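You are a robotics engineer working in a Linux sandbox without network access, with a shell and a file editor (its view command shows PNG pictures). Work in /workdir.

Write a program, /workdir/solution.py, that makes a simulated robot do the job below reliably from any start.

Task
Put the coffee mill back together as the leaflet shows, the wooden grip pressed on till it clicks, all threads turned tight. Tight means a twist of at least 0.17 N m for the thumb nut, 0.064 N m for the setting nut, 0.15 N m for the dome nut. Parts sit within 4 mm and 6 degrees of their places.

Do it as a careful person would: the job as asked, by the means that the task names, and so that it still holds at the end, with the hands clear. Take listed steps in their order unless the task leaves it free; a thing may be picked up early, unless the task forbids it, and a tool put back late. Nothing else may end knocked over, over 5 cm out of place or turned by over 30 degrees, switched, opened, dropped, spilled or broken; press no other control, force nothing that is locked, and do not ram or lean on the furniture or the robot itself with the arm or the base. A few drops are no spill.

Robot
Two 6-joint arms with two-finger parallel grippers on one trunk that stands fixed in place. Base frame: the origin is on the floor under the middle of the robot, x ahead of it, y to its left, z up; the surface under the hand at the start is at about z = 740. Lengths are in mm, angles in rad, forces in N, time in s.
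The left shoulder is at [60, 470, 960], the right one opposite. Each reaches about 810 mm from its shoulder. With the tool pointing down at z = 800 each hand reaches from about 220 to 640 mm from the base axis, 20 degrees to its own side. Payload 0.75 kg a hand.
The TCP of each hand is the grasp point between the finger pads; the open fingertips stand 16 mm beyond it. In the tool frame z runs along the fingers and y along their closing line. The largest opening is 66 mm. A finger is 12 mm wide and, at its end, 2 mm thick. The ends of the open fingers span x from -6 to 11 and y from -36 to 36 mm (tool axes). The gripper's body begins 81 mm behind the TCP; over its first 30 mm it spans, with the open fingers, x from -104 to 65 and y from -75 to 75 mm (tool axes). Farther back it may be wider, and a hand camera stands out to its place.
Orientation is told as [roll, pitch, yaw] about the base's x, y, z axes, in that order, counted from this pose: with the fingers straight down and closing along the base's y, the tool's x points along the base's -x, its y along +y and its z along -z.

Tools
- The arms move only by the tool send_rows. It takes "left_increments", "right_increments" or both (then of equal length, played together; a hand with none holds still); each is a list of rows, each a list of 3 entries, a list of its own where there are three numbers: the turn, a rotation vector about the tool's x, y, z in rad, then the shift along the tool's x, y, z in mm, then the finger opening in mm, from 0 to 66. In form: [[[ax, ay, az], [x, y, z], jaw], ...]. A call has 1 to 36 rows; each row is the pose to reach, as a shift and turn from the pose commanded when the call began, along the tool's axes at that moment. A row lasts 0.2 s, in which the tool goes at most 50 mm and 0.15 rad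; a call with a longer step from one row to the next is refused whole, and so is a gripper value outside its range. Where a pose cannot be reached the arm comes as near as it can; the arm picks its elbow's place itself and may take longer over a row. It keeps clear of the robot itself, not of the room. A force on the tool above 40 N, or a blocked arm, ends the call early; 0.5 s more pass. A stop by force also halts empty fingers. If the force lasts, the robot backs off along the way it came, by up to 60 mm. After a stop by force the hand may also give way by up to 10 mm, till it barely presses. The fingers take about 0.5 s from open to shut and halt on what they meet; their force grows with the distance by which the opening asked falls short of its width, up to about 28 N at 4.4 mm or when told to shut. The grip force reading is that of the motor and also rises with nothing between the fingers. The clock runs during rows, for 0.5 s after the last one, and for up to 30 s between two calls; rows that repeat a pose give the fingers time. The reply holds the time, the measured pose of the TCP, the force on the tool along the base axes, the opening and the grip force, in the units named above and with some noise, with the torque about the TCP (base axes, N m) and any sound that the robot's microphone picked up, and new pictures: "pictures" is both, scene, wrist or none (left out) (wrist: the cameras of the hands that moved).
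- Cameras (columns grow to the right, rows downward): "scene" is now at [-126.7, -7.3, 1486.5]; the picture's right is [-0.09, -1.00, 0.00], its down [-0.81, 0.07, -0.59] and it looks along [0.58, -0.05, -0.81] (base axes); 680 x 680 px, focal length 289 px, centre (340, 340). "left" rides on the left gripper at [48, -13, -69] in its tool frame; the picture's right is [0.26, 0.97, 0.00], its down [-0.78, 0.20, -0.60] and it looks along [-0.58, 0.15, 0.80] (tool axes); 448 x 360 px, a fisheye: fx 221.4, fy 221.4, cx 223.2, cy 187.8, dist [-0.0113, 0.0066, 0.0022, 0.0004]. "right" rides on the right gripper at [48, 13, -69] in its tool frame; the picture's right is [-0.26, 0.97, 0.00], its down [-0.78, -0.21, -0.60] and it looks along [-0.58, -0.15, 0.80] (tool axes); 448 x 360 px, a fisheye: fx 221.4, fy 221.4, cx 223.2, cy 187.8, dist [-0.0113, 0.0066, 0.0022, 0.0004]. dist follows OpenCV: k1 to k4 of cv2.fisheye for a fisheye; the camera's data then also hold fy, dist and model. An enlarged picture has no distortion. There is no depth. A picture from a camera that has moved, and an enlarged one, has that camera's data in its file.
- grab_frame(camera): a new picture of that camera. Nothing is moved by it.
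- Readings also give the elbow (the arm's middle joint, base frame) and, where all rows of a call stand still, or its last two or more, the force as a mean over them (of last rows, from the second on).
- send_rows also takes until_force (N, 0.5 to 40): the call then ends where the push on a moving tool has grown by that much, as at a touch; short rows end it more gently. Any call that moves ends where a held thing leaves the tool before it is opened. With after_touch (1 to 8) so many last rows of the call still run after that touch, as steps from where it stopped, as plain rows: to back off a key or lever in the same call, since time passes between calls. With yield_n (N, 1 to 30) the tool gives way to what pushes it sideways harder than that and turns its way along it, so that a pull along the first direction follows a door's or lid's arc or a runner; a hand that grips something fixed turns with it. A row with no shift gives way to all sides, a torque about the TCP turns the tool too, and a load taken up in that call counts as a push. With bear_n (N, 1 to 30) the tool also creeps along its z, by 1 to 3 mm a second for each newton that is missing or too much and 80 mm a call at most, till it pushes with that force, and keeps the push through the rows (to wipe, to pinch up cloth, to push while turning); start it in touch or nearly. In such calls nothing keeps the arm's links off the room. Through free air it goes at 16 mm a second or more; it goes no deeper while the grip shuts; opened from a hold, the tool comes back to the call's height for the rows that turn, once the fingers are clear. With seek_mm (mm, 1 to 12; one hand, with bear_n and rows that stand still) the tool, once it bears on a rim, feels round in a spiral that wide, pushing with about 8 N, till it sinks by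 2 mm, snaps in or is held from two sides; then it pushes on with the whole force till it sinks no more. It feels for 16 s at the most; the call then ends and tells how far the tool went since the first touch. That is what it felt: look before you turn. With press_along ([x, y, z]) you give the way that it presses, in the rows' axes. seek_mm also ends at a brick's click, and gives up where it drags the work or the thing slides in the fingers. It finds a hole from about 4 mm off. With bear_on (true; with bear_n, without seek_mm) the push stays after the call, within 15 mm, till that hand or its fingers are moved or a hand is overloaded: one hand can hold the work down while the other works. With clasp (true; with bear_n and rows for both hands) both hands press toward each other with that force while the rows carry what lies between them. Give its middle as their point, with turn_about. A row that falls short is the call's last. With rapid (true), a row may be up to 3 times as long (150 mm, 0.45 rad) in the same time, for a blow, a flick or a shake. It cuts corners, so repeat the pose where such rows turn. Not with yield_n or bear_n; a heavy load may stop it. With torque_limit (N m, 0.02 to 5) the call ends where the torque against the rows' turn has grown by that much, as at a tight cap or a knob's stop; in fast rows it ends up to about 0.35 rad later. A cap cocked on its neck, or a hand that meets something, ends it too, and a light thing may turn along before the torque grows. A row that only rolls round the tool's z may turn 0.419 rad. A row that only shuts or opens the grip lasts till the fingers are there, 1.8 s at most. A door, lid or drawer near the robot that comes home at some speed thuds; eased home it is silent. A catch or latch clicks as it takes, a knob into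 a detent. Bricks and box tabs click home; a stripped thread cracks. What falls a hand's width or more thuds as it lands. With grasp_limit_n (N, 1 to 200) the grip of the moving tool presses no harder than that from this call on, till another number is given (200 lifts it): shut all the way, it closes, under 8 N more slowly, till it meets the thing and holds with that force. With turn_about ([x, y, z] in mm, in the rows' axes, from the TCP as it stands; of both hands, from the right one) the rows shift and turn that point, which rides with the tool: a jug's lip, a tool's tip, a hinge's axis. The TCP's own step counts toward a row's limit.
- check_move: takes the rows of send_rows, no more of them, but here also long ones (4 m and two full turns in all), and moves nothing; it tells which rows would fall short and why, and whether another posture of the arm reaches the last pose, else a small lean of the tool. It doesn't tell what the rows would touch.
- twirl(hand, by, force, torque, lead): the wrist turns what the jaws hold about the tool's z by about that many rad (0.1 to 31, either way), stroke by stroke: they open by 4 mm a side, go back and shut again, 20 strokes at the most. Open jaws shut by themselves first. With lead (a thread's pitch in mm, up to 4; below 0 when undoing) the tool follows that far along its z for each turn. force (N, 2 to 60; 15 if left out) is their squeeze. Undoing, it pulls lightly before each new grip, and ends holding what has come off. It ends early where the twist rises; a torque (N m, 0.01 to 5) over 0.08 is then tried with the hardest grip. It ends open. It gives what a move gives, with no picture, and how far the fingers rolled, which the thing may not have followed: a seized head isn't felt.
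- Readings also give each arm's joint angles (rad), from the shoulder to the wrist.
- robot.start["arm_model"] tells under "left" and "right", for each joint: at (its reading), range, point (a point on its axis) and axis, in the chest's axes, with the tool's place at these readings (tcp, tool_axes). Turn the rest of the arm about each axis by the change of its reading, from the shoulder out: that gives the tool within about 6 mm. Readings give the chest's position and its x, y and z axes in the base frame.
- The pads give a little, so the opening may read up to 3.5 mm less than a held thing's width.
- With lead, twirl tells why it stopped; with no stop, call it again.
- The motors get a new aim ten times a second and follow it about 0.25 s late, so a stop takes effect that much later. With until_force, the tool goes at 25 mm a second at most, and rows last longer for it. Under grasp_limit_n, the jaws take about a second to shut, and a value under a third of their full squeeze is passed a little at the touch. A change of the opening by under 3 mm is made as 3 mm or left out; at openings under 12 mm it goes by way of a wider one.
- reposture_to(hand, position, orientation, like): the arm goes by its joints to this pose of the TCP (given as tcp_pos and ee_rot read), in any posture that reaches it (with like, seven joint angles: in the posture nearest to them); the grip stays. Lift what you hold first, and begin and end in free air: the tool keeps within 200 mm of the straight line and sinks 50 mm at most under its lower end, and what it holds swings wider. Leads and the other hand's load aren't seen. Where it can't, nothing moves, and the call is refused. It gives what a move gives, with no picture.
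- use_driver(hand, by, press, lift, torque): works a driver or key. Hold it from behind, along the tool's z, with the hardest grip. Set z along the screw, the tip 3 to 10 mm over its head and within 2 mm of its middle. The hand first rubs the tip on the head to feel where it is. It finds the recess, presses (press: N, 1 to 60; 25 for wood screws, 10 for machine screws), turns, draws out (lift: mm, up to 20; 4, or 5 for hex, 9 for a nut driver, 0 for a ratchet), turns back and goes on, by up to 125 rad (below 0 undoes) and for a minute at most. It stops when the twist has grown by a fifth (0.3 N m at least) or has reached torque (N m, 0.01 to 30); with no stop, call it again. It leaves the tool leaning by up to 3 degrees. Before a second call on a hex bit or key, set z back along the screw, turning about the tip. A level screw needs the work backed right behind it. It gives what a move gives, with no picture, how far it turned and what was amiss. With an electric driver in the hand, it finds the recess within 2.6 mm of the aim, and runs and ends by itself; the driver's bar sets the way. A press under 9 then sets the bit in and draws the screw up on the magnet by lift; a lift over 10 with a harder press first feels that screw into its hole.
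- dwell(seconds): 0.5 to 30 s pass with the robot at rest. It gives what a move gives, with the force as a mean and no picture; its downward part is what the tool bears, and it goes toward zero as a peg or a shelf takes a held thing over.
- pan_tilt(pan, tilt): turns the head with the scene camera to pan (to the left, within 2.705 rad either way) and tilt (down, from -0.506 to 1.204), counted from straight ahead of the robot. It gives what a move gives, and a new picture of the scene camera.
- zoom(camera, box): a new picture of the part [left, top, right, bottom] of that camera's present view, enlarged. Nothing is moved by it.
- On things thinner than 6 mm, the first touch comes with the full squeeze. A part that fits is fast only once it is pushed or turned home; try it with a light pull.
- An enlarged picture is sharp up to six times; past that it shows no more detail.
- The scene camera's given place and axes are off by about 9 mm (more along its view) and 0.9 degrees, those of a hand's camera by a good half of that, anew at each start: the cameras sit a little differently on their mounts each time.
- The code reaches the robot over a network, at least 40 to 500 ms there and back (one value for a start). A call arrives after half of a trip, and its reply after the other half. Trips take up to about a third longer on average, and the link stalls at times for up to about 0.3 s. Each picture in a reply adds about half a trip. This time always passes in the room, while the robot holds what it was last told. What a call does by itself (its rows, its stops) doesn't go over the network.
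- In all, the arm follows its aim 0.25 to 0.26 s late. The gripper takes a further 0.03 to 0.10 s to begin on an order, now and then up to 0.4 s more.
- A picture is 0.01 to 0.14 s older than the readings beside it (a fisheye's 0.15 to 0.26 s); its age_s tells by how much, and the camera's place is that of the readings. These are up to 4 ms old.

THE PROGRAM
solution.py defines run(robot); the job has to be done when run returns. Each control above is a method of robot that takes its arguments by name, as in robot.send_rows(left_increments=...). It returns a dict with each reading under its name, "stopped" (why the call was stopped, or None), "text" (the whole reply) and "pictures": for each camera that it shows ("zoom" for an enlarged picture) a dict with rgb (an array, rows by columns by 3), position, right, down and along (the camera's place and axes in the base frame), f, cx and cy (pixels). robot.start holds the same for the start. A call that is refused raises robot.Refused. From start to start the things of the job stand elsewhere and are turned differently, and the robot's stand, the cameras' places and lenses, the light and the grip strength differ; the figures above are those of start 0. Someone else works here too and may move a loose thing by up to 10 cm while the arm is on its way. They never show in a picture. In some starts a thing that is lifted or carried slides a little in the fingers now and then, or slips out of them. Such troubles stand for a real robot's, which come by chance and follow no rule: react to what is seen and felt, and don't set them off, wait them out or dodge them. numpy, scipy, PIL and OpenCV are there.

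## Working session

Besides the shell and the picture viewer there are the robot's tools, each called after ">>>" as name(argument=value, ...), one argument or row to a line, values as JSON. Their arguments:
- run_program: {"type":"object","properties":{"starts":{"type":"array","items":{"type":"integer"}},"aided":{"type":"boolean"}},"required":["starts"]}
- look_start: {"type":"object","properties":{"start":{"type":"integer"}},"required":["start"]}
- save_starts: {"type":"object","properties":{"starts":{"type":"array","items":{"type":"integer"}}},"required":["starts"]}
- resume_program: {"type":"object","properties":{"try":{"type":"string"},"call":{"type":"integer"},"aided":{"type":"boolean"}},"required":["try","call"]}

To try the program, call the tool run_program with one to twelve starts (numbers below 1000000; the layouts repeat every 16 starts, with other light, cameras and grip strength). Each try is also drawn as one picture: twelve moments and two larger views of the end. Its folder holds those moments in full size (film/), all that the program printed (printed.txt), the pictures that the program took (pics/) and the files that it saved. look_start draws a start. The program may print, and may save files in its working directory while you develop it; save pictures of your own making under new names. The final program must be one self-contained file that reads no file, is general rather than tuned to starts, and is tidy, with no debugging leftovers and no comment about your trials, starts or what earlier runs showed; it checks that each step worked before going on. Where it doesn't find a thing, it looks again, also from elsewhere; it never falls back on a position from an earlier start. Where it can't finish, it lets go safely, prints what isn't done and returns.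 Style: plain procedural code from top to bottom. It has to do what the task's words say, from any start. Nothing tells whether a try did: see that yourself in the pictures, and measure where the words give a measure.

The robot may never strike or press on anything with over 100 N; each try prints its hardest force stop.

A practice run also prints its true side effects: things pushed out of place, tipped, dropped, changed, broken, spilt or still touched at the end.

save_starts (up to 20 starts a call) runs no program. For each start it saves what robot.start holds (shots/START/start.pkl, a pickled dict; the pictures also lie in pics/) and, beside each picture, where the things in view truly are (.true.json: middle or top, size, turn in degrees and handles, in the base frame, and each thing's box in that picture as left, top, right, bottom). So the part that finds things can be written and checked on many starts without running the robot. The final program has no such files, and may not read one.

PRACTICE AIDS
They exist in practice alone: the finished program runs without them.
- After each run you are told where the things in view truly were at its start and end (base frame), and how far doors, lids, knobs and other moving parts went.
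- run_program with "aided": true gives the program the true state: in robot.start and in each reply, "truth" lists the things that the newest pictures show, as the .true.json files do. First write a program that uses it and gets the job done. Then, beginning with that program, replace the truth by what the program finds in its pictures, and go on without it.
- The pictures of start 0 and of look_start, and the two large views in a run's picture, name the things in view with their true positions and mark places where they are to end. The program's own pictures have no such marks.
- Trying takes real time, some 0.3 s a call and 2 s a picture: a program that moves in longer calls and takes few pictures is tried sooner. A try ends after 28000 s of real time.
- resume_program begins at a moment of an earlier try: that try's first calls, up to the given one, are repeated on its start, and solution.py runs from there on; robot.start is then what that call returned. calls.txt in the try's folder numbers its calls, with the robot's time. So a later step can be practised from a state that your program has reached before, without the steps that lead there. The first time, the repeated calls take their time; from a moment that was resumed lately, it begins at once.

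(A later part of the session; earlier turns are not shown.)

```bash
cd /workdir; cat src/7_handle.py src/8_job.py
```

```text
# ---------------------------------------------------------------- taking and leaving parts

def take(hand, name, grip, width):
    """Grips the part over which the hand hovers."""
    arm, pose = ARMS[hand], THINGS[name] @ grip
    move_exactly(hand, raised(pose, 26))
    move_exactly(hand, pose, 6)
    held = set_jaw(hand, 0)
    if not width - 4.5 < held < width + 2.5:
        set_jaw(hand, opening_for(width))
        move(hand, raised(pose, 45))
        raise Mishap(f'the fingers did not close on the {name} as they should')
    arm.update(held=name, grip=grip, width=held)


def let_go(hand, rise=50):
    arm = ARMS[hand]
    press(hand, 0)
    pose = tool(hand)
    THINGS[arm['held']], arm['held'] = pose @ inv(arm['grip']), None
    set_jaw(hand, opening_for(arm['width']) - 3)
    learn_lag(hand)
    if rise:
        move(hand, raised(pose, rise), 10)


def set_down(hand, pose):
    """Stands the held part on the table."""
    arm = ARMS[hand]
    name, goal = arm['held'], pose @ arm['grip']
    travel(hand, raised(goal, 50), 20 if name == 'case' else 30)
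    learn_lag(hand)
    move_exactly(hand, raised(goal, 24))
    move(hand, raised(goal, 10), 6, settle=False)
    glide(hand, goal, 1, [0, 0, 10], 2.5, 8 if name == 'case' else 3)
    let_go(hand)
    THINGS[name] = aligned(THINGS[name], pose[:3, 2])
    THINGS[name][2, 3] = pose[2, 3]
    if not locate(hand, name):
        find_again(name)


def in_the_way(name, pose):
    """Whether a part stands where the mill is to be built, or where the tray goes into it."""
    x, y, _ = apply(inv(WORK['spot']), dots_of(name, pose)).T
    return ((np.abs(x) < 115) & (np.abs(y) < 115) | (x < 0) & (np.abs(y) < 62) & (x > -290)).any()


def spare_spot(name, goal, tilts):
    """A free place on the table to which a part can be brought, and from which it can be brought to the goal."""
    others = cKDTree(obstacles(name)[:, :2])
    footprint = DOTS[kind_of(name)][::len(DOTS[kind_of(name)]) // 150 + 1]
    turning = kind_of(name) in SYMMETRY
    spots = grid(range(260, 601, 20), span(280, 20), all_round(12) if turning else [0])
    detours = sum(weight * norm(spots[:, :2] - pose[:2, 3], axis=1)
                  + turning * ((spots[:, 2] - yaw_of(pose) + 180) % 360 - 180) ** 2 / 50
                  for pose, weight in ((THINGS[name], 1), (goal, 1.5)))
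    spots = [flat(x, y, TABLE, yaw) for x, y, yaw in spots[np.argsort(detours)]]
    for room in (45, 25, 12):
        free = (spot for spot in spots if norm(spot[:2, 3] - WORK['spot'][:2, 3]) > 135 + room
                and apply(spot, footprint)[:, 1].max() < 335 - room
                and others.query(apply(spot, footprint)[:, :2], distance_upper_bound=room)[0].min() > room
                and not in_the_way(name, spot))
        good = []
        for _, spot in zip(range(80), free):
            onward = plan_carry(name, spot, goal, tilts)
            there = onward and plan_carry(name, THINGS[name], spot)
            if there:
                good.append((there[0] + onward[0], spot))
            if len(good) == (12 if turning else 3):
                break
        if good:
            return min(good, key=lambda entry: entry[0])[1]
    raise Mishap(f'no hand can bring the {name} to its place')


def put_aside(name, goal, tilts=(-90, 90)):
    hand, end = grasp(name, spare_spot(name, goal, tilts))
    move(hand, raised(tool(hand), 40))
    set_down(hand, end)


def grasp(name, goal, tilts=(-90, 90)):
    """Grips a part so that it can be brought to the goal. Gives the hand and the pose in which the part will arrive."""
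    for _ in range(6):
        plan = plan_carry(name, THINGS[name], goal, tilts)
        if not plan:
            put_aside(name, goal, tilts)
            continue
        _, hand, grip, width, end = plan
        expected = THINGS[name]
        park(other(hand))
        ARMS[hand]['jaw'] = opening_for(max(width, 28))
        travel(hand, raised(expected @ grip, 45))
        if not locate(hand, name):
            find_again(name)
        elif norm(THINGS[name][:3, 3] - expected[:3, 3]) < 5:
            ARMS[hand]['jaw'] = opening_for(width)
            take(hand, name, grip, width)
            return hand, end
    raise Mishap(f'the {name} could not be gripped')


# ---------------------------------------------------------------- the leaflet's steps

# What each part goes onto, how high above its seat it meets that, and how high above its seat it is let go.
ENTRIES = {'board': ('case', 58.5, 1), 'ring': ('board', 19.5, 4.5), 'spindle': ('ring', 28, 1),
           'hopper': ('ring', 5, 1), 'bridge': ('spindle', 58, 1), 'thumb': ('case', 12.5, 7),
           'spacer': ('spindle', 52, 2), 'setting': ('spindle', 39.5, 8), 'crank': ('spindle', 29.5, 1),
           'collar': ('spindle', 15.5, 3), 'dome': ('spindle', 7.5, 6), 'grip': ('crank', 15.7, 6)}
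BESIDE = [(0, 0), (.9, 0), (-.9, 0), (0, .9), (0, -.9), (1.1, 1.1), (-1.1, -1.1), (1.1, -1.1), (-1.1, 1.1)]
TRAY_IN_HAND = flat(-50, 0, 12)  # as far as the tray goes into the case with the fingers on it
TRAY_TILTS = (35, 43)


def tilts_for(name):
    return {'dome': (0, 0), 'tray': TRAY_TILTS}.get(name, (-90, 90))


def bring_case():
    """Clears a place near the robot and stands the case there, with its front toward the right arm."""
    fixed = cKDTree(np.vstack([dots_of(name)[:, :2] for name in ('rest 2', 'bridge', 'crank')]))
    spots = [flat(262, y, TABLE, 90) for y in range(0, 50, 8)]
    WORK['spot'] = max(spots, key=lambda spot: min(40, fixed.query(dots_of('case', spot)[:, :2])[0].min()))
    WORK['reserved'] = [dots_of(name, WORK['spot'] @ SEATS[name]) for name in ('case', 'board')]
    for name in sorted(SEATS, key=lambda name: name == 'tray'):
        goal = WORK['spot'] @ (TRAY_IN_HAND if name == 'tray' else SEATS[name])
        if name not in ('case', 'bridge', 'crank') and in_the_way(name, THINGS[name]):
            put_aside(name, goal, tilts_for(name))
    WORK['reserved'] = []
    hand, end = grasp('case', WORK['spot'])
    start, others = THINGS['case'], cKDTree(obstacles('case'))
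    shifts = [step for step in grid(range(-120, 1, 8), span(48, 8), [0])
              if norm((start[:3, 3] + step - SHOULDERS[hand])[:2]) < 672]
    nearer = max(shifts, key=lambda step: min(15, others.query(dots_of('case')[::5] + step)[0].min()) - norm(step) / 20)
    move(hand, frame(nearer + [0, 0, 20]) @ tool(hand))  # at full stretch the arm is too weak to lift it
    for _ in range(2):
        learn_lag(hand)
        move(hand, raised(tool(hand), 25))
    learn_lag(hand)
    set_down(hand, end)


def entry_of(name, yaw):
    """The pose in which a part meets what it goes onto."""
    host, height, _ = ENTRIES[kind_of(name)]
    seat = raised(seat_of(name, yaw), height)
    if host == 'crank':
        return frame(apply(THINGS[host], [0, -80.2, 21]), aligned(seat, THINGS[host][:3, 2])[:3, :3])
    if host != 'case':
        seat[:2, 3] = apply(THINGS[host], [0, 0, DOTS[host][:, 2].max()])[:2]
    return aligned(seat)


def slip_down(hand, pose, depth, point):
    """Lets a threaded part sink along its rod; where it catches on a shoulder, lifts it a little and tries beside."""
    for x, y in BESIDE:
        beside = frame([x, y, 0]) @ pose
        if x or y:
            caught = tool(hand)[2, 3] - pose[2, 3]
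            press(hand, 0)
            move(hand, raised(beside, caught + 9), 5)
            move(hand, raised(beside, caught + 5), 5, settle=False)
        if glide(hand, beside, depth, point, 2):
            return True
    return False


def lower_on(hand, name, yaw):
    """Lowers the held part onto the mill as far as it goes freely."""
    arm, (host, height, last) = ARMS[hand], ENTRIES[kind_of(name)]
    clear = 100 if name == 'hopper' else 30
    for x, y in BESIDE[:1] + BESIDE:
        hover = raised(entry_of(name, yaw), clear) @ arm['grip']
        travel(hand, frame(-(30 if name == 'board' else 16) * unit(hover[:3, 0] * [1, 1, 0])) @ hover, 30)
        learn_lag(hand)
        locate_load(hand)
        locate_mill(hand_view(hand) if name == 'board' else hand_view(hand, raised(entry_of(name, yaw), -15)[:3, 3], 55))
        pose = frame([x, y, 0]) @ entry_of(name, yaw) @ arm['grip']
        point = inv(arm['grip'])[:3, 3]
        move_exactly(hand, raised(pose, clear - 6))
        move(hand, raised(pose, 11), 6, settle=False)
        if glide(hand, pose, min(4, height - last), point, force=3):
            if name == 'bridge':  # on the spindle now, it has yet to meet the studs
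                slip_down(hand, pose, 25, point)
                pose[:2, 3] += seat_of(name)[:2, 3] - apply(pose, point)[:2]
            if slip_down(hand, pose, height - last, point):
                return
        press(hand, 0)
        move(hand, raised(pose, clear))
    raise Mishap(f'the {name} does not go onto the {host}')


def put_on(name):
    """Fetches a part and lowers it onto the mill. Gives the hand, which still holds it."""
    hand, end = grasp(name, raised(seat_of(name), ENTRIES[kind_of(name)][2]), tilts_for(name))
    move(hand, raised(tool(hand), 40), 10)
    lower_on(hand, name, yaw_of(end))
    return hand


def add(name):
    hand = put_on(name)
    let_go(hand, max(50, ENTRIES[name][1] + 20))
    BUILT.append(name)
    THINGS[name] = seat_of(name, yaw_of(THINGS[name]))
    if locate_mill(hand_view(hand, dots_of(name).mean(0), 65))[name]['score'] < .4:
        raise Mishap(f'the {name} does not sit in its place')


def add_tray():
    hand, _ = grasp('tray', THINGS['case'] @ TRAY_IN_HAND, TRAY_TILTS)
    arm = ARMS[hand]
    move(hand, raised(tool(hand), 40), 10)
    travel(hand, THINGS['case'] @ flat(-145, 0, 30) @ arm['grip'], 30)
    learn_lag(hand)
    locate_load(hand)
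    locate_mill(hand_view(hand))
    for x in (-135, -124, -108, -80, -50):
        move_exactly(hand, aligned(THINGS['case']) @ flat(x + 50) @ TRAY_IN_HAND @ arm['grip'], 5)
    let_go(hand, 0)
    BUILT.append('tray')
    THINGS['tray'] = seat_of('tray') @ flat(-37.5)
    move(hand, frame(-45 * THINGS['case'][:3, 0]) @ tool(hand))


def shut_tray():
    """Pushes the tray home by its knob, swaying it so that its front plate finds the slot."""
    hand, knob = 'right', aim([-58.5, 0, 18.5], 0, 43) @ frame([-3, 0, -9])
    for _ in range(5):
        travel(hand, THINGS['case'] @ aim([-112, 0, 85], 0, 15))
        locate_mill(hand_view(hand, apply(THINGS['case'], [-70, 0, 35]), 65), 'tray',
                    np.outer(np.arange(-20, 45, .7), THINGS['case'][:3, 0]))
        start, short = THINGS['tray'] @ knob, -(inv(seat_of('tray')) @ THINGS['tray'])[0, 3]
        if short < 1.8:
            return
        ARMS[hand]['jaw'] = 32
        move(hand, frame(THINGS['case'][:3, :3] @ [-25, 0, 15]) @ start, 12)
        move_exactly(hand, start, 6)
        set_jaw(hand, 0)
        home = seat_of('tray') @ knob
        ways = [[-min(short, 9), 0, 0]] + [[x, 2.5 * (-1) ** i, 0] for i, x in enumerate(np.linspace(-6, 2, 7))]
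        for way in ways + [[3, 0, 0]]:
            move(hand, frame(THINGS['case'][:3, :3] @ way) @ home, 4, settle=False)
        press(hand, 0)
        set_jaw(hand, 60)
        THINGS['tray'] = seat_of('tray')
        move(hand, frame(THINGS['case'][:3, :3] @ [-35, 0, 15]) @ home)


def nut_grip(hand, name):
    """The tool's pose upright over a nut, with the fingers on two flats and the wrist wound back as far as it goes."""
    flats = FLATS[kind_of(name)]
    poses = [aim(apply(THINGS[name], [0, 0, 7]) + [0, 0, 11.5], yaw)
             for yaw in all_round(flats, yaw_of(THINGS[name]) + 180 / flats - 90)]
    return min(poses, key=lambda pose: abs(angles_for(hand, pose)[5] + 2.3))


def locate_nut(hand, name):
    locate_mill(hand_view(hand, THINGS[name][:3, 3], 45), name, grid([0], [0], span(5, .3)))
    return (inv(seat_of(name)) @ THINGS[name])[2, 3]


def grip_nut(hand, name):
    """Grips a nut on the mill anew, for the next stroke. Gives its height above its seat."""
    width = GRIPS[kind_of(name)][0][1]
    if norm(tool(hand)[:3, 3] - nut_grip(hand, name)[:3, 3]) > 8:
        park(other(hand))
        ARMS[hand]['jaw'] = width + 9
        travel(hand, raised(nut_grip(hand, name), 40))
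        locate_nut(hand, name)
        move_exactly(hand, raised(nut_grip(hand, name), 20))
        move_exactly(hand, nut_grip(hand, name), 6)
    else:
        press(hand, 0)
        set_jaw(hand, width + 9)
        roll(hand, angles_for(hand, nut_grip(hand, name))[5] - joints(hand)[5])
    height = locate_nut(hand, name)
    if (np.abs(change_to(nut_grip(hand, name), tool(hand))) > [.8, .8, 1.2, .02, .02, .06]).any():
        move_exactly(hand, nut_grip(hand, name), 8)
    if abs(set_jaw(hand, 0) - width + 1) > 3:
        raise Mishap(f'the fingers did not close on the {name} nut as they should')
    return height


def turn_nut(hand, name, angle, rate=.4, **options):
    before = joints(hand)[5]
    stopped = roll(hand, min(angle, HIGHEST[5] - before), rate, **options)
    THINGS[name] = THINGS[name] @ flat(yaw=np.degrees(before - joints(hand)[5]))
    return stopped


def leave_nut(hand, name):
    press(hand, 0)
    set_jaw(hand, GRIPS[kind_of(name)][0][1] + 9)
    move(hand, raised(tool(hand), 45), 10)


def run_down(hand, name, force):
    """Turns a nut down its thread till it meets its seat."""
    for _ in range(16):
        height = grip_nut(hand, name)
        if height < .5:
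            return
        press(hand, force)
        if turn_nut(hand, name, 5.2, torque_limit=.1) and height < 2:
            return
    raise Mishap(f'the {name} nut does not run down its thread')


def add_nut(name):
    hand = put_on(name)
    let_go(hand, 45)
    BUILT.append(name)
    THINGS[name] = raised(seat_of(name, yaw_of(THINGS[name])), 6)
    run_down('left', name, 4)
    leave_nut('left', name)


def get_ready():
    for hand in ARMS:
        anchor(hand)
    calibrate(find_all())


STEPS = [('finding the parts', get_ready), ('case', bring_case), ('top board', add, 'board'), ('tray', add_tray), ('shutting the tray', shut_tray),
         ('burr ring', add, 'ring'), ('spindle', add, 'spindle'), ('hopper', add, 'hopper'),
         ('bridge', add, 'bridge'), ('first thumb nut', add_nut, 'thumb'), ('second thumb nut', add_nut, 'thumb 2')]


def run(robot):
    ROBOT.update(link=robot, now=robot.start)
    for number, (_, step, *arguments) in enumerate(STEPS):
        try:
            step(*arguments)
        except Mishap as mishap:
            print(f'Stopped, as {mishap}. Not done: ' + ', '.join(title for title, *_ in STEPS[number:]))
            break
    park(*ARMS)
```

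```bash
cd /workdir; cat src/9_dev.py mk.py dev/ov.py dev/mock.py dev/ed.py; ls dev
```

```text
# ================================================================ development hook
import time as _time, pickle as _pickle, base64 as _b64, traceback as _tb, resource as _res
np.set_printoptions(precision=1, suppress=True, linewidth=220)
cv2.setNumThreads(1)
_N = {'mill case': 'case', 'grounds tray': 'tray', 'top board': 'board', 'burr ring': 'ring', 'burr spindle': 'spindle', 'red hopper': 'hopper', 'iron bridge': 'bridge', 'white spacer': 'spacer', 'mill crank': 'crank', 'brass collar': 'collar', 'thumb nut': 'thumb', 'setting nut': 'setting', 'dome nut': 'dome', 'wooden grip': 'grip'}
_D = dict(n=0, truth=[], log=[], view=None, fit=None, pic=None)
_G = globals()
def _p(*a): print(f"[{_D['n']} {ROBOT['now'].get('t', 0):.0f}s]", *a, file=_D['f'], flush=True)
def _wrap(name):
    def deco(f):
        if name in _G:
            old = _G[name]; _G[name] = lambda *a, **k: f(old, *a, **k)
    return deco
def _desc(T): return f"{T[:3,3]} az{(np.degrees(np.arctan2(T[1,1],T[0,1]))+90)%360-180:.0f}/t{-np.degrees(np.arcsin(T[2,0])):.0f}"
def _err(name, pose=None):
    pose = THINGS[name] if pose is None else pose; k = kind_of(name); V = SHAPES[k]['corners']
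    c = apply(pose, (V.min(0) + V.max(0)) / 2); T = [t for t in _D['truth'] if _N.get(t['name']) == k]
    if not T: return f'{name} {pose[:3,3]} y{yaw_of(pose):.1f} t{tilt_of(pose):.1f}'
    t = min(T, key=lambda t: norm(c - t['centre'])); m = 360 / {**SYMMETRY, **FLATS}.get(k, 1e9)
    return f"{name} {pose[:3,3]} y{yaw_of(pose):.0f} ERR{c - t['centre']} dy{(yaw_of(pose) - t['yaw'] - 90 + m / 2) % m - m / 2:.1f} t{tilt_of(pose):.1f}/{t.get('tilt')}"
@_wrap('call')
def _(old, control, **k):
    r = old(control, **k); _D['n'] += 1
    if r.get('pictures'): _D['truth'] = r.get('truth') or []
    _D['log'].append((_D['n'], control, {'k': list(k)} | {a: b for a, b in r.items() if a not in ('pictures', 'text') and (a != 'truth' or r.get('pictures'))}))
    news = [l for l in r['text'].split('\n') if l and not l.startswith(('left', 'right', 'chest', 'head', 't:', 'stops so', 'picture')) or 'reach' in l]
    if news and control not in ('zoom', 'grab_frame', 'pan_tilt') or r.get('stopped'): _p('NEWS', control, str(news)[:300])
    return r
@_wrap('fit')
def _(old, views, pieces, *a):
    old(views, pieces, *a); _D['fit'] = views, pieces
def _draw(tag, which=-1):
    if not _D['fit']: return
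    views, pieces = _D['fit']; view = views[which]
    keep = {k: v for k, v in view.items() if k in ('f', 'centre', 'dist', 'size')}
    names = {id(s): k for k, s in SHAPES.items()}; names.update({id(FINGERS[s]): f'F{s}' for s in FINGERS}); names.update({id(FINGERTIPS[s]): f'T{s}' for s in FINGERS})
    pk = lambda shapes: [(names[id(s)], o) for s, o in shapes]
    _pickle.dump(dict(keep, n=view.get('n'), rig=view['rig']['pose'], mount=view['mount'], screens=pk(view['screens']), truth=_D['truth'], before=_D.get('before'),
                      pieces=[dict(t, shapes=pk(t['shapes'])) for t in view.get('shows', pieces)]), open(f"v{_D['n']:04d}_{tag.replace(' ', '')}.pkl", 'wb'))
def _state():
    strip = lambda v: {k: x for k, x in v.items() if k in ('f', 'centre', 'dist', 'size', 'mount')}
    return _pickle.dumps(dict(THINGS=THINGS, BUILT=BUILT, WORK=WORK, n=_D['n'], ARMS={h: {k: strip(v) if k == 'lens' else v for k, v in a.items()} for h, a in ARMS.items()},
                              SCENE={k: strip(v) if k == 'view' else v for k, v in SCENE.items()}, now={k: v for k, v in ROBOT['now'].items() if k.startswith(('left', 'right'))}))
@_wrap('view_of')
def _(old, *a):
    _D['before'] = _state(); return dict(old(*a), n=_D['n'])
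@_wrap('search')
def _(old, views, name, *a):
    r = old(views, name, *a); _p('search', name, f'{r[0]:.2f}', None if r[1] is None else _err(name, r[1])); return r
@_wrap('find_mount')
def _(old, hand):
    try: old(hand)
    finally: _p('mount', hand, change_to(ARMS[hand]['mount'], np.eye(4)) * [1, 1, 1, 57, 57, 57], f"{_D['fit'][0][0]['rig']['score']:.2f}"); _draw('mount', 0)
@_wrap('place_view')
def _(old, hand, view):
    r = old(hand, view); g = view['rig']; _p('place_view', hand, r, f"{g['score']:.2f}/{g['seen']}", change_to(g['pose'], g['guess']) * [1, 1, 1, 57, 57, 57]); _draw('cal'); return r
@_wrap('solve_errors')
def _(old, hand, views):
    old(hand, views); _D['res' + hand] = np.array([change_to(v['rig']['pose'], true_pose(hand, v['joints'])) * [1, 1, 1, 57, 57, 57] for v in views])
@_wrap('calibrate')
def _(old, views):
    old(views)
    for h in ARMS: _p('errors', h, np.degrees(ARMS[h]['errors'][:6]), ARMS[h]['errors'][6:], 'rms', (_D['res' + h] ** 2).mean(0) ** .5 * [1, 1, 1, 10, 10, 10], len(_D['res' + h]))
    _draw('scene', 1)
    if _D['truth']: call('grab_frame', camera='scene')
    for n in THINGS: _p('  ', _err(n))
@_wrap('locate')
def _(old, hand, name, *a):
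    before = THINGS[name]; r = old(hand, name, *a); t = _D['fit'][1][0]
    _p('locate', hand, r, f"{t['score']:.2f}/{t['seen']}", 'moved', change_to(t['pose'], before)[:3], _err(name, t['pose'])); _draw('loc_' + name); return r
@_wrap('locate_load')
def _(old, hand):
    arm = ARMS[hand]; name = arm['held']
    try: return old(hand)
    finally:
        t = _D['fit'][1][0]; _p('load', f"{t['score']:.2f}/{t['seen']}", change_to(t['pose'], frame([3, 0, 9])) * [1, 1, 1, 57, 57, 57], _err(name, tool(hand) @ inv(arm['grip']))); _draw('load_' + name)
@_wrap('locate_mill')
def _(old, view, *a, **k):
    before = THINGS['case']; r = None
    try: r = old(view, *a, **k); return r
    finally:
        _p('mill', change_to(THINGS['case'], before) * [1, 1, 1, 57, 57, 57], ' '.join(f"{n[:3]} {t['score']:.2f}/{t['seen']}" for n, t in r.items()) if r else _D['fit'][1][0]['score']); _draw('mill')
        for n in dict.fromkeys(['case', *(['spindle'] if 'spindle' in BUILT else []), *BUILT[-1:], *a[:1]]): _p('   .', _err(n))
@_wrap('take')
def _(old, hand, name, grip, width):
    try: old(hand, name, grip, width)
    finally: _p('take', hand, name, _desc(tool(hand)), 'miss', change_to(inv(THINGS[name] @ grip) @ tool(hand), np.eye(4)) * [1, 1, 1, 57, 57, 57], 'w', reading(hand, 'width'))
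@_wrap('let_go')
def _(old, hand, *a):
    _p('let_go', _desc(tool(hand)), 'w', reading(hand, 'width')); old(hand, *a)
@_wrap('send')
def _(old, hand, *a, **k):
    r = old(hand, *a, **k); _D['log'][-1][2].update(hand=hand, cmd=ARMS[hand]['command'].copy(), q=joints(hand)); return r
@_wrap('grip_nut')
def _(old, hand, name, *a):
    r = old(hand, name, *a); _p('grip_nut', f'h={r:.2f}', 'miss', change_to(tool(hand), nut_grip(hand, name)) * [1, 1, 1, 57, 57, 57], 'w', reading(hand, 'width')); return r
@_wrap('turn_nut')
def _(old, hand, name, *a, **k):
    T = tool(hand); r = old(hand, name, *a, **k); _p('turn', r, f'q6 {joints(hand)[5]:.2f}', tool(hand)[:3, 3] - T[:3, 3], 'Mz', reading(hand, 'moment')[2], 'Fz', reading(hand, 'force')[2], 'w', reading(hand, 'width')); return r
@_wrap('put_aside')
def _(old, name, *a):
    _p('put_aside', name); old(name, *a)
@_wrap('shift')
def _(old, hand, *a, **k):
    old(hand, *a, **k)
    if 'trace' in _D: _D['trace'].append((tool(hand), reading(hand, 'force')[2]))
@_wrap('glide')
def _(old, hand, pose, depth, point, *a, **k):
    _D['trace'] = [(tool(hand), reading(hand, 'force')[2])]; r = None
    try: r = old(hand, pose, depth, point, *a, **k); return r
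    finally:
        E = np.array([np.r_[apply(T, point) - apply(pose, point), f] for T, f in _D.pop('trace')])[-14:].T
        _p('glide', r, depth, *(['\n     x', E[0], '\n     y', E[1], '\n     z', E[2], '\n     F', E[3]] if not r else ['at0', E[:3, np.abs(E[2]).argmin()], 'end', E[:, -1]]))
_oi = Mishap.__init__
def _mi(self, *a): _oi(self, *a); _p('MISHAP', *a); print(_D['n'], 'MISHAP', *a)
Mishap.__init__ = _mi
def _step(i, title, f):
    def g(*a):
        open(f'state{i}.pkl', 'wb').write(_state()); _p(f'======== step {i} {title} cpu {_time.process_time():.0f}'); return f(*a)
    return g
_run = run
def run(robot):
    _D['f'] = open('log.txt', 'w'); ROBOT.update(link=robot, now=robot.start)
    STEPS[:] = [(t, _step(i, t, f), *a) for i, (t, f, *a) in enumerate(STEPS)][_FIRST:_LAST + 1]
    if _STATE:
        S = _pickle.loads(_b64.b64decode(_STATE)); THINGS.update(S['THINGS']); BUILT[:] = S['BUILT']; WORK.update(S['WORK']); SCENE.update(S['SCENE']); _D['n'] = S['n']
        for h in ARMS: ARMS[h].update(S['ARMS'][h])
        for k, v in S['now'].items(): robot.start.setdefault(k, v)
    try: _G.get('_main', _run)(robot)
    except Exception: print(_tb.format_exc()[-900:])
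    _pickle.dump(_D['log'], open('calls.pkl', 'wb')); open(f'state{_LAST + 1}.pkl', 'wb').write(_state())
    print('calls', _D['n'], 'cpu', round(_time.process_time()), 'MB', _res.getrusage(0).ru_maxrss // 1024)
#!/usr/bin/env python3
"""mk.py final | mk.py [last] [run first] [extra.py]"""
import sys,glob,base64,pickle,py_compile
src=''.join(open(f).read() for f in sorted(glob.glob('/workdir/src/[0-8]*.py')))
A=[a for a in sys.argv[1:] if not a.endswith('.py')]
if A[:1]!=['final']:
    last=int(A[0]) if A else 99; first=0; st=''
    if len(A)>1:
        first=int(A[2]); raw=open(f'/workdir/runs/{A[1]}/state{first}.pkl','rb').read(); st=base64.b64encode(raw).decode(); print('resume',A[1],'call',pickle.loads(raw)['n'])
    src+=open('/workdir/src/9_dev.py').read()+f'_FIRST,_LAST,_STATE={first},{last},"{st}"\n'+''.join(open(a).read() for a in sys.argv[1:] if a.endswith('.py'))
open('/workdir/solution.py','w').write(src); py_compile.compile('/workdir/solution.py',doraise=True); print(len(src.split('\n')),'lines')
"""ov.py run_glob pattern... : overlays of the saved fits -> /tmp/a.png"""
exec(open('/workdir/dev/lib.py').read())
import os
sys.path.insert(0,'/workdir/dev')
from tile import tile
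MESH={**SHAPES,**{f'F{s}':FINGERS[s] for s in FINGERS},**{f'T{s}':FINGERTIPS[s] for s in FINGERS}}
PN={}
def load(f):
    d=pickle.load(open(f,'rb')); un=lambda L:[(MESH[k],o) for k,o in L]
    R=os.path.dirname(f)
    if R not in PN:
        N=[n for n,c,r in pickle.load(open(R+'/calls.pkl','rb')) if c in('zoom','grab_frame','pan_tilt')]
        PN[R]=dict(zip(N[::-1],sorted(glob.glob(R+'/pics/*.png'),key=lambda a:-int(os.path.basename(a).split('_')[0]))))
    png=PN[R][d['n']]
    pic=dict(rgb=cv2.imread(png)[:,:,::-1].copy(),f=d['f'],cx=d['centre'][0]+.5,cy=d['centre'][1]+.5,dist=d['dist'])
    return view_of(pic,piece(d['rig']),d['mount'],un(d['screens'])),[dict(t,shapes=un(t['shapes'])) for t in d['pieces']],d
def restore(d):
    S=pickle.loads(d['before']); THINGS.clear(); THINGS.update(S['THINGS']); BUILT[:]=S['BUILT']; WORK.update(S['WORK']); SCENE.update(S['SCENE']); ROBOT['now']=S['now']
    for h in ARMS: ARMS[h].update(S['ARMS'][h])
if __name__=='__main__':
    F=[f for a in sys.argv[1:] if ':' in a for f in sorted(glob.glob('/workdir/runs/%s/v*%s*.pkl'%tuple(a.split(':'))))]
    ims=[]
    for f in F:
        v,P,d=load(f); ims.append(drawn(v,P) if 'raw' not in sys.argv else (255*(v['rgb'][:,:,::-1]/255.)**.7).astype('uint8'))
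    print(ims[0].shape,len(F)); n=len(F); tile(ims,min(n,3) if n<7 else 4,448 if n<7 else 380,labels=[f.split('/')[-2][:3]+'/'+f.split('start')[1][:-4] for f in F])
"""Logic test with a perfect robot."""
import sys; exec(open('/workdir/dev/lib.py').read())
LAY=pickle.load(open('/workdir/dev/layouts.pkl','rb'))
CLK=[0,0]
def desc(T): return f"az{np.degrees(np.arctan2(T[1,1],T[0,1]))-90:.0f}/t{-np.degrees(np.arcsin(T[2,0])):.0f}"
Q={}
def joints(hand): return Q[hand].copy()
def reading(hand,what): return {'width':ARMS[hand]['jaw'] or WID[0],'force':[0,0,0],'moment':[0,0,0]}[what]
WID=[0]
def lag(h,q): return np.zeros(6)
def anchor(h): ARMS[h].update(goal=joints(h),command=joints(h))
def send(hand,commands,**k):
    P=[forward(hand,q) for q in [ARMS[hand]['command'],*commands]]
    for a,b,q in zip(P,P[1:],commands):
        d=change_to(b,a)
        if norm(d[:3])>50 or norm(d[3:])>.15 and norm(d[:3])>.01: print('  ROW TOO LONG',d)
    Cq=np.array(commands)
    if Cq[:,1].max()>1.41 or Cq[:,2].min()<.25 or Cq[:,4].min()<.15 or np.abs(Cq[:,5]).max()>2.85 or np.abs(Cq[:,3]).max()>2.6: print('  LIMIT',hand,Cq.min(0),Cq.max(0))
    ARMS[hand]['command']=Q[hand]=commands[-1]; CLK[0]+=len(commands)*.2+.8; CLK[1]+=1
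    dots=obstacles(ARMS[hand]['held'],CUR[0])[::2]
    g=min(min(gaps(p,reading(hand,'width'),dots)) for p in P[::2]) if CHECK else 9
    if g<1: print('  NEAR',hand,CUR[0],round(g,1),P[-1][:3,3])
CHECK='c' in sys.argv; CUR=[None]
def hand_view(*a): CLK[0]+=4
def locate(*a): CLK[0]+=4; return True
def locate_load(*a): CLK[0]+=4
def locate_mill(v): return {n:dict(score=1,pose=THINGS[n]) for n in BUILT}
_take=take
def take(hand,name,grip,width):
    CUR[0]=name; WID[0]=width-1; print(f' {name}:{hand[0]}:{desc(THINGS[name]@grip)}',end=''); _take(hand,name,grip,width)
_lg=let_go
def let_go(hand,*a):
    n=ARMS[hand]['held']; _lg(hand,*a); print('>'+desc(tool(hand)),end='')
    if THINGS[n][2,3]<745: print(f'@{THINGS[n][0,3]:.0f},{THINGS[n][1,3]:.0f},{yaw_of(THINGS[n]):.0f}',end='')
for s in [int(a) for a in sys.argv[1:] if a.isdigit()] or range(16):
    t=time.time(); CLK[:]=0,0; THINGS.clear(); THINGS.update(from_truth(LAY[s])); BUILT[:]=['case']
    for i,n in enumerate(n for n in SEATS if n not in THINGS): THINGS[n]=flat(330+50*i,-430,TABLE); print('(no',n,')',end='')
    THINGS['rest'] = THINGS['board'] @ flat(z=-10); THINGS['rest 2'] = THINGS['bridge'] @ flat(-27, 0, -10)
    for h in ARMS: Q[h]=inverse(h,aim([340,390*np.sign(SHOULDERS[h][1]),1020],0)); anchor(h); ARMS[h].update(held=None,jaw=66)
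    print('==',s,end='')
    try:
        for _,f,*a in STEPS[1:8]: f(*a)
        for n in ['thumb','thumb 2','spacer','setting','crank','collar','dome','grip']:
            hand=put_on(n); let_go(hand,70); BUILT.append(n); THINGS[n]=seat_of(n)
    except Mishap as e: print('\n   MISHAP',e)
    print(f'\n   sim {CLK[0]:.0f}s calls {CLK[1]} cpu {time.time()-t:.0f}')
def sub(p,*pairs):
    p='/workdir/src/'+p; s=open(p).read()
    for a,b in zip(pairs[::2],pairs[1::2]):
        assert s.count(a)==1,(p,a,s.count(a)); s=s.replace(a,b)
    open(p,'w').write(s)
def fn(p,name,text):
    """replace a top-level function"""
    import re
    p='/workdir/src/'+p; s=open(p).read(); a=s.index('def '+name+'('); m=re.search(r'\n\n\n|\n\n?$',s[a:]); b=a+m.start()
    open(p,'w').write(s[:a]+text.strip('\n')+s[b:] if text.strip() else s[:a]+s[b:].lstrip('\n'))
ba.py
base0.py
cal.pkl
dims.json
ed.py
err.py
err2.py
fine.py
fine2.py
fine3.py
fine4.py
fit1.py
fit2.py
fit3.py
fit3b.py
fit3c.py
fit4.py
fit5.py
handfit.py
kin.py
lagfit.py
lagfit2.py
lagshow.py
lay.py
layouts.pkl
lib.py
mock.py
models.py
mounts.pkl
ov.py
plantest.py
plantest2.py
plot.py
sh.py
t1.py
t2.py
t3.py
t4.py
tile.py
vis0.py
world.pkl
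```

```bash
cd /workdir; cat dev/lib.py dev/tile.py; ls runs | tail -12; ls runs/044_start0/*.pkl | xargs -n1 basename | tr '\n' ' '; cat dev/dims.json | head -40
```

```text
import glob,pickle,time,sys
for _f in sorted(glob.glob('/workdir/src/[0-8]*.py')): exec(compile(open(_f).read(),_f,'exec'))
np.set_printoptions(precision=2,suppress=True,linewidth=200)
NAMES={'mill case':'case','grounds tray':'tray','top board':'board','burr ring':'ring','burr spindle':'spindle','red hopper':'hopper','iron bridge':'bridge','white spacer':'spacer','mill crank':'crank','brass collar':'collar','thumb nut':'thumb','setting nut':'setting','dome nut':'dome','wooden grip':'grip'}
def from_truth(truth):
    B={}
    for t in truth:
        if t['name'] not in NAMES: continue
        k=NAMES[t['name']]; T=flat(*t['centre'][:2],t['foot_top_z'][0],t['yaw']+90)
        if k=='crank': T=T@flat(0,39,0)
        B[k+' 2' if k in B else k]=T
    return B
def drawn(view,pieces,scale=1,gamma=.7):
    im=cv2.resize((255*(view['rgb'][:,:,::-1]/255.)**gamma).astype('uint8'),None,fx=scale,fy=scale,interpolation=cv2.INTER_CUBIC)
    for i,(P,_) in enumerate(outline(view,pieces,4)):
        for u in (pixel(view,P)+.5)*scale-.5: im[int(round(u[1])),int(round(u[0]))]=[(0,255,0),(255,255,0),(255,0,255),(0,255,255)][i%4]
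    return im
import cv2,numpy as np,sys
def tile(ims,cols,w,h=None,out='/tmp/a.png',labels=None):
    h=h or w
    T=[]
    for i,a in enumerate(ims):
        s=min(w/a.shape[1],h/a.shape[0])
        a=cv2.resize(a,None,fx=s,fy=s,interpolation=cv2.INTER_AREA if s<1 else cv2.INTER_CUBIC)[:h,:w]
        c=np.zeros((h,w,3),np.uint8); c[:a.shape[0],:a.shape[1]]=a
        if labels: cv2.putText(c,str(labels[i]),(3,14),0,0.45,(0,255,255),1,cv2.LINE_AA)
        T.append(c)
    while len(T)%cols: T.append(T[0]*0)
    cv2.imwrite(out,np.vstack([np.hstack(T[i:i+cols]) for i in range(0,len(T),cols)]))
if __name__=='__main__':
    import os
    cols=int(sys.argv[1]); wh=[int(v) for v in sys.argv[2].split('x')]
    tile([cv2.imread(f) for f in sys.argv[3:]],cols,*wh,labels=[os.path.basename(f)[:-4] for f in sys.argv[3:]])
038_start9
039_start9
040_start9
041_start9
042_start9
043_start0
043_start4
043_start9
044_start0
044_start1
044_start4
044_start9
calls.pkl state0.pkl state1.pkl state10.pkl state11.pkl state2.pkl state3.pkl state4.pkl state5.pkl state6.pkl state7.pkl state8.pkl state9.pkl v0019_mount.pkl v0020_cal.pkl v0022_cal.pkl v0024_cal.pkl v0026_cal.pkl v0028_cal.pkl v0030_cal.pkl v0042_mount.pkl v0043_cal.pkl v0045_cal.pkl v0047_cal.pkl v0049_cal.pkl v0051_cal.pkl v0053_cal.pkl v0054_scene.pkl v0058_loc_thumb2.pkl v0077_loc_thumb2.pkl v0080_loc_case.pkl v0102_loc_case.pkl v0105_loc_board.pkl v0112_load_board.pkl v0113_mill.pkl v0163_mill.pkl v0165_loc_tray.pkl v0183_loc_tray.pkl v0186_loc_tray.pkl v0192_load_tray.pkl v0193_mill.pkl v0206_mill.pkl v0223_mill.pkl v0225_loc_ring.pkl v0233_load_ring.pkl v0234_mill.pkl v0260_mill.pkl v0262_loc_spindle.pkl v0269_load_spindle.pkl v0270_mill.pkl v0303_mill.pkl v0305_loc_hopper.pkl v0312_load_hopper.pkl v0313_mill.pkl v0333_mill.pkl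 v0335_loc_bridge.pkl v0342_load_bridge.pkl v0343_mill.pkl v0361_load_bridge.pkl v0362_mill.pkl v0469_mill.pkl v0472_loc_thumb.pkl v0479_load_thumb.pkl v0480_mill.pkl v0501_mill.pkl v0505_mill.pkl v0512_mill.pkl v0520_mill.pkl v0528_mill.pkl v0536_mill.pkl v0544_mill.pkl v0552_mill.pkl v0560_mill.pkl v0569_mill.pkl v0576_loc_thumb2.pkl v0582_load_thumb2.pkl v0583_mill.pkl v0602_mill.pkl v0605_mill.pkl v0613_mill.pkl v0621_mill.pkl v0629_mill.pkl v0637_mill.pkl v0645_mill.pkl v0653_mill.pkl v0661_mill.pkl v0669_mill.pkl {"case": {"b": 64.39806920231182, "bh": 8.678454438751478, "w": 56.84281241634263, "d": 56.799157211938365, "sw": 42.55051584152342, "fw": 48.8808455762959, "h": 83.8608909829606, "sl": 30.205978848951208, "sh": 45.76963813246714, "pw": 17.331609758555768, "pz": 66.89628688918339, "pt": 6.4003586026936325, "sy": 50.01526667912579, "sr": 2.752156327557, "st": 143.23391729183595, "th": 128.0, "br": 1.5}, "tray": {"w": 28.37793349045982, "x1": 61.37568074378246, "x0": -38.70396732345568, "h": 31.31290683024802, "t": 3.7722670678839947, "fx": -45.491482719416055, "fw": 28.743725419474504, "fh": 33.26908130443483, "fl": 3.727058104613828, "kz": 17.709037642784025, "kr": 7.78370903539603, "k0": -62.56524779588003, "k1": -55.54399337683956}, "board": {"w": 61.98596303063199, "h": 7.354671221901512, "r": 20.884115451957914, "sy": 50.02526162942163, "sr": 3.904055651335121}, "ring": {"R": 26.02593477416892, "r": 20.12023113233973, "ri": 15.321573830007202, "h0": 19.66142536710342, "h": 24.68519978373037}, "spindle": {"R": 14.081611261522568, "h0": 7.073370158017747, "r1": 7.140614643452065, "h1": 27.98688720984351, "r": 3.8291312258210115, "th": 76.0, "h": 112.93095220608502, "rt": 3.0149818151317485}, "hopper": {"r0": 30.390782285905978, "h0": 7.073703131204211, "R":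 43.12509935379531, "h": 31.69812096773167, "Ri": 39.93346944086918, "ri": 27.25911868407068}, "bridge": {"l": 61.07785823298422, "w": 9.040533662651121, "h": 5.809844772809412, "r": 4.480507329507875, "sy": 50.05775133440393, "sr": 3.7515155548720203}, "crank": {"R": 9.590735886001415, "h": 13.810546954161032, "r": 4.12691908989642, "L": 80.27195447682304, "w": 5.4218146966860425, "t": 5.2742298974700805, "pr": 7.856717127839172, "ph": 5.3180952174690805, "pin": 3.2101069736559253, "H": 20.433295831861916}, "spacer": {"R": 8.038507140267912, "h": 11.861293272311919, "r": 4.497421222210866}, "collar": {"R": 9.009130582472535, "h": 7.963910054798774, "r": 4.4259684257748315}, "thumb": {"R": 12.524638169022433, "h": 12.900490001250445, "r": 3.274375440322426}, "setting": {"R": 17.007850913360265, "h": 9.925507151497618, "r": 4.2966431138295516}, "dome": {"R": 12.598510991621387, "h": 11.03023832152603, "r": 9.472256601791523, "H": 19.309441152870765}, "grip": {"r": 8.916780640200702, "h0": 20.894537801860757, "R": 14.068959490275335, "h1": 23.24490227276748, "h2": 31.66238335741128, "r3": 13.034824806661806, "h3": 33.49760113113614, "r4": 10.960746880151735, "H": 35.735775658864775}, "rest": {"l": 42.34323450575567, "y0": 21.135962477879957, "y1": 28.944671449682435, "h": 9.44685172953495, "w": 5.814679393633625, "h2": 3.4897999900473984}, "finger": {"t1": 8.97931723984299, "t2": -1.3100510248394177, "tt": 1.1635645953982925, "ax": 1.4705388586154617, "az": -4.564991419499347, "at": 9.0, "b1": 25.4, "b1t": 25.13987947174089, "b1x": 18.449536813858373, "i1": 12.298435515117179, "b2": -20.1574310951945, "i2": -10.036407769439561, "b2t": 24.394530954594142, "b2x": -20.710463723312735, "y": -0.030503890015484744, "lean": 5.213070203895705, "z": 15.73991446127153}}
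```

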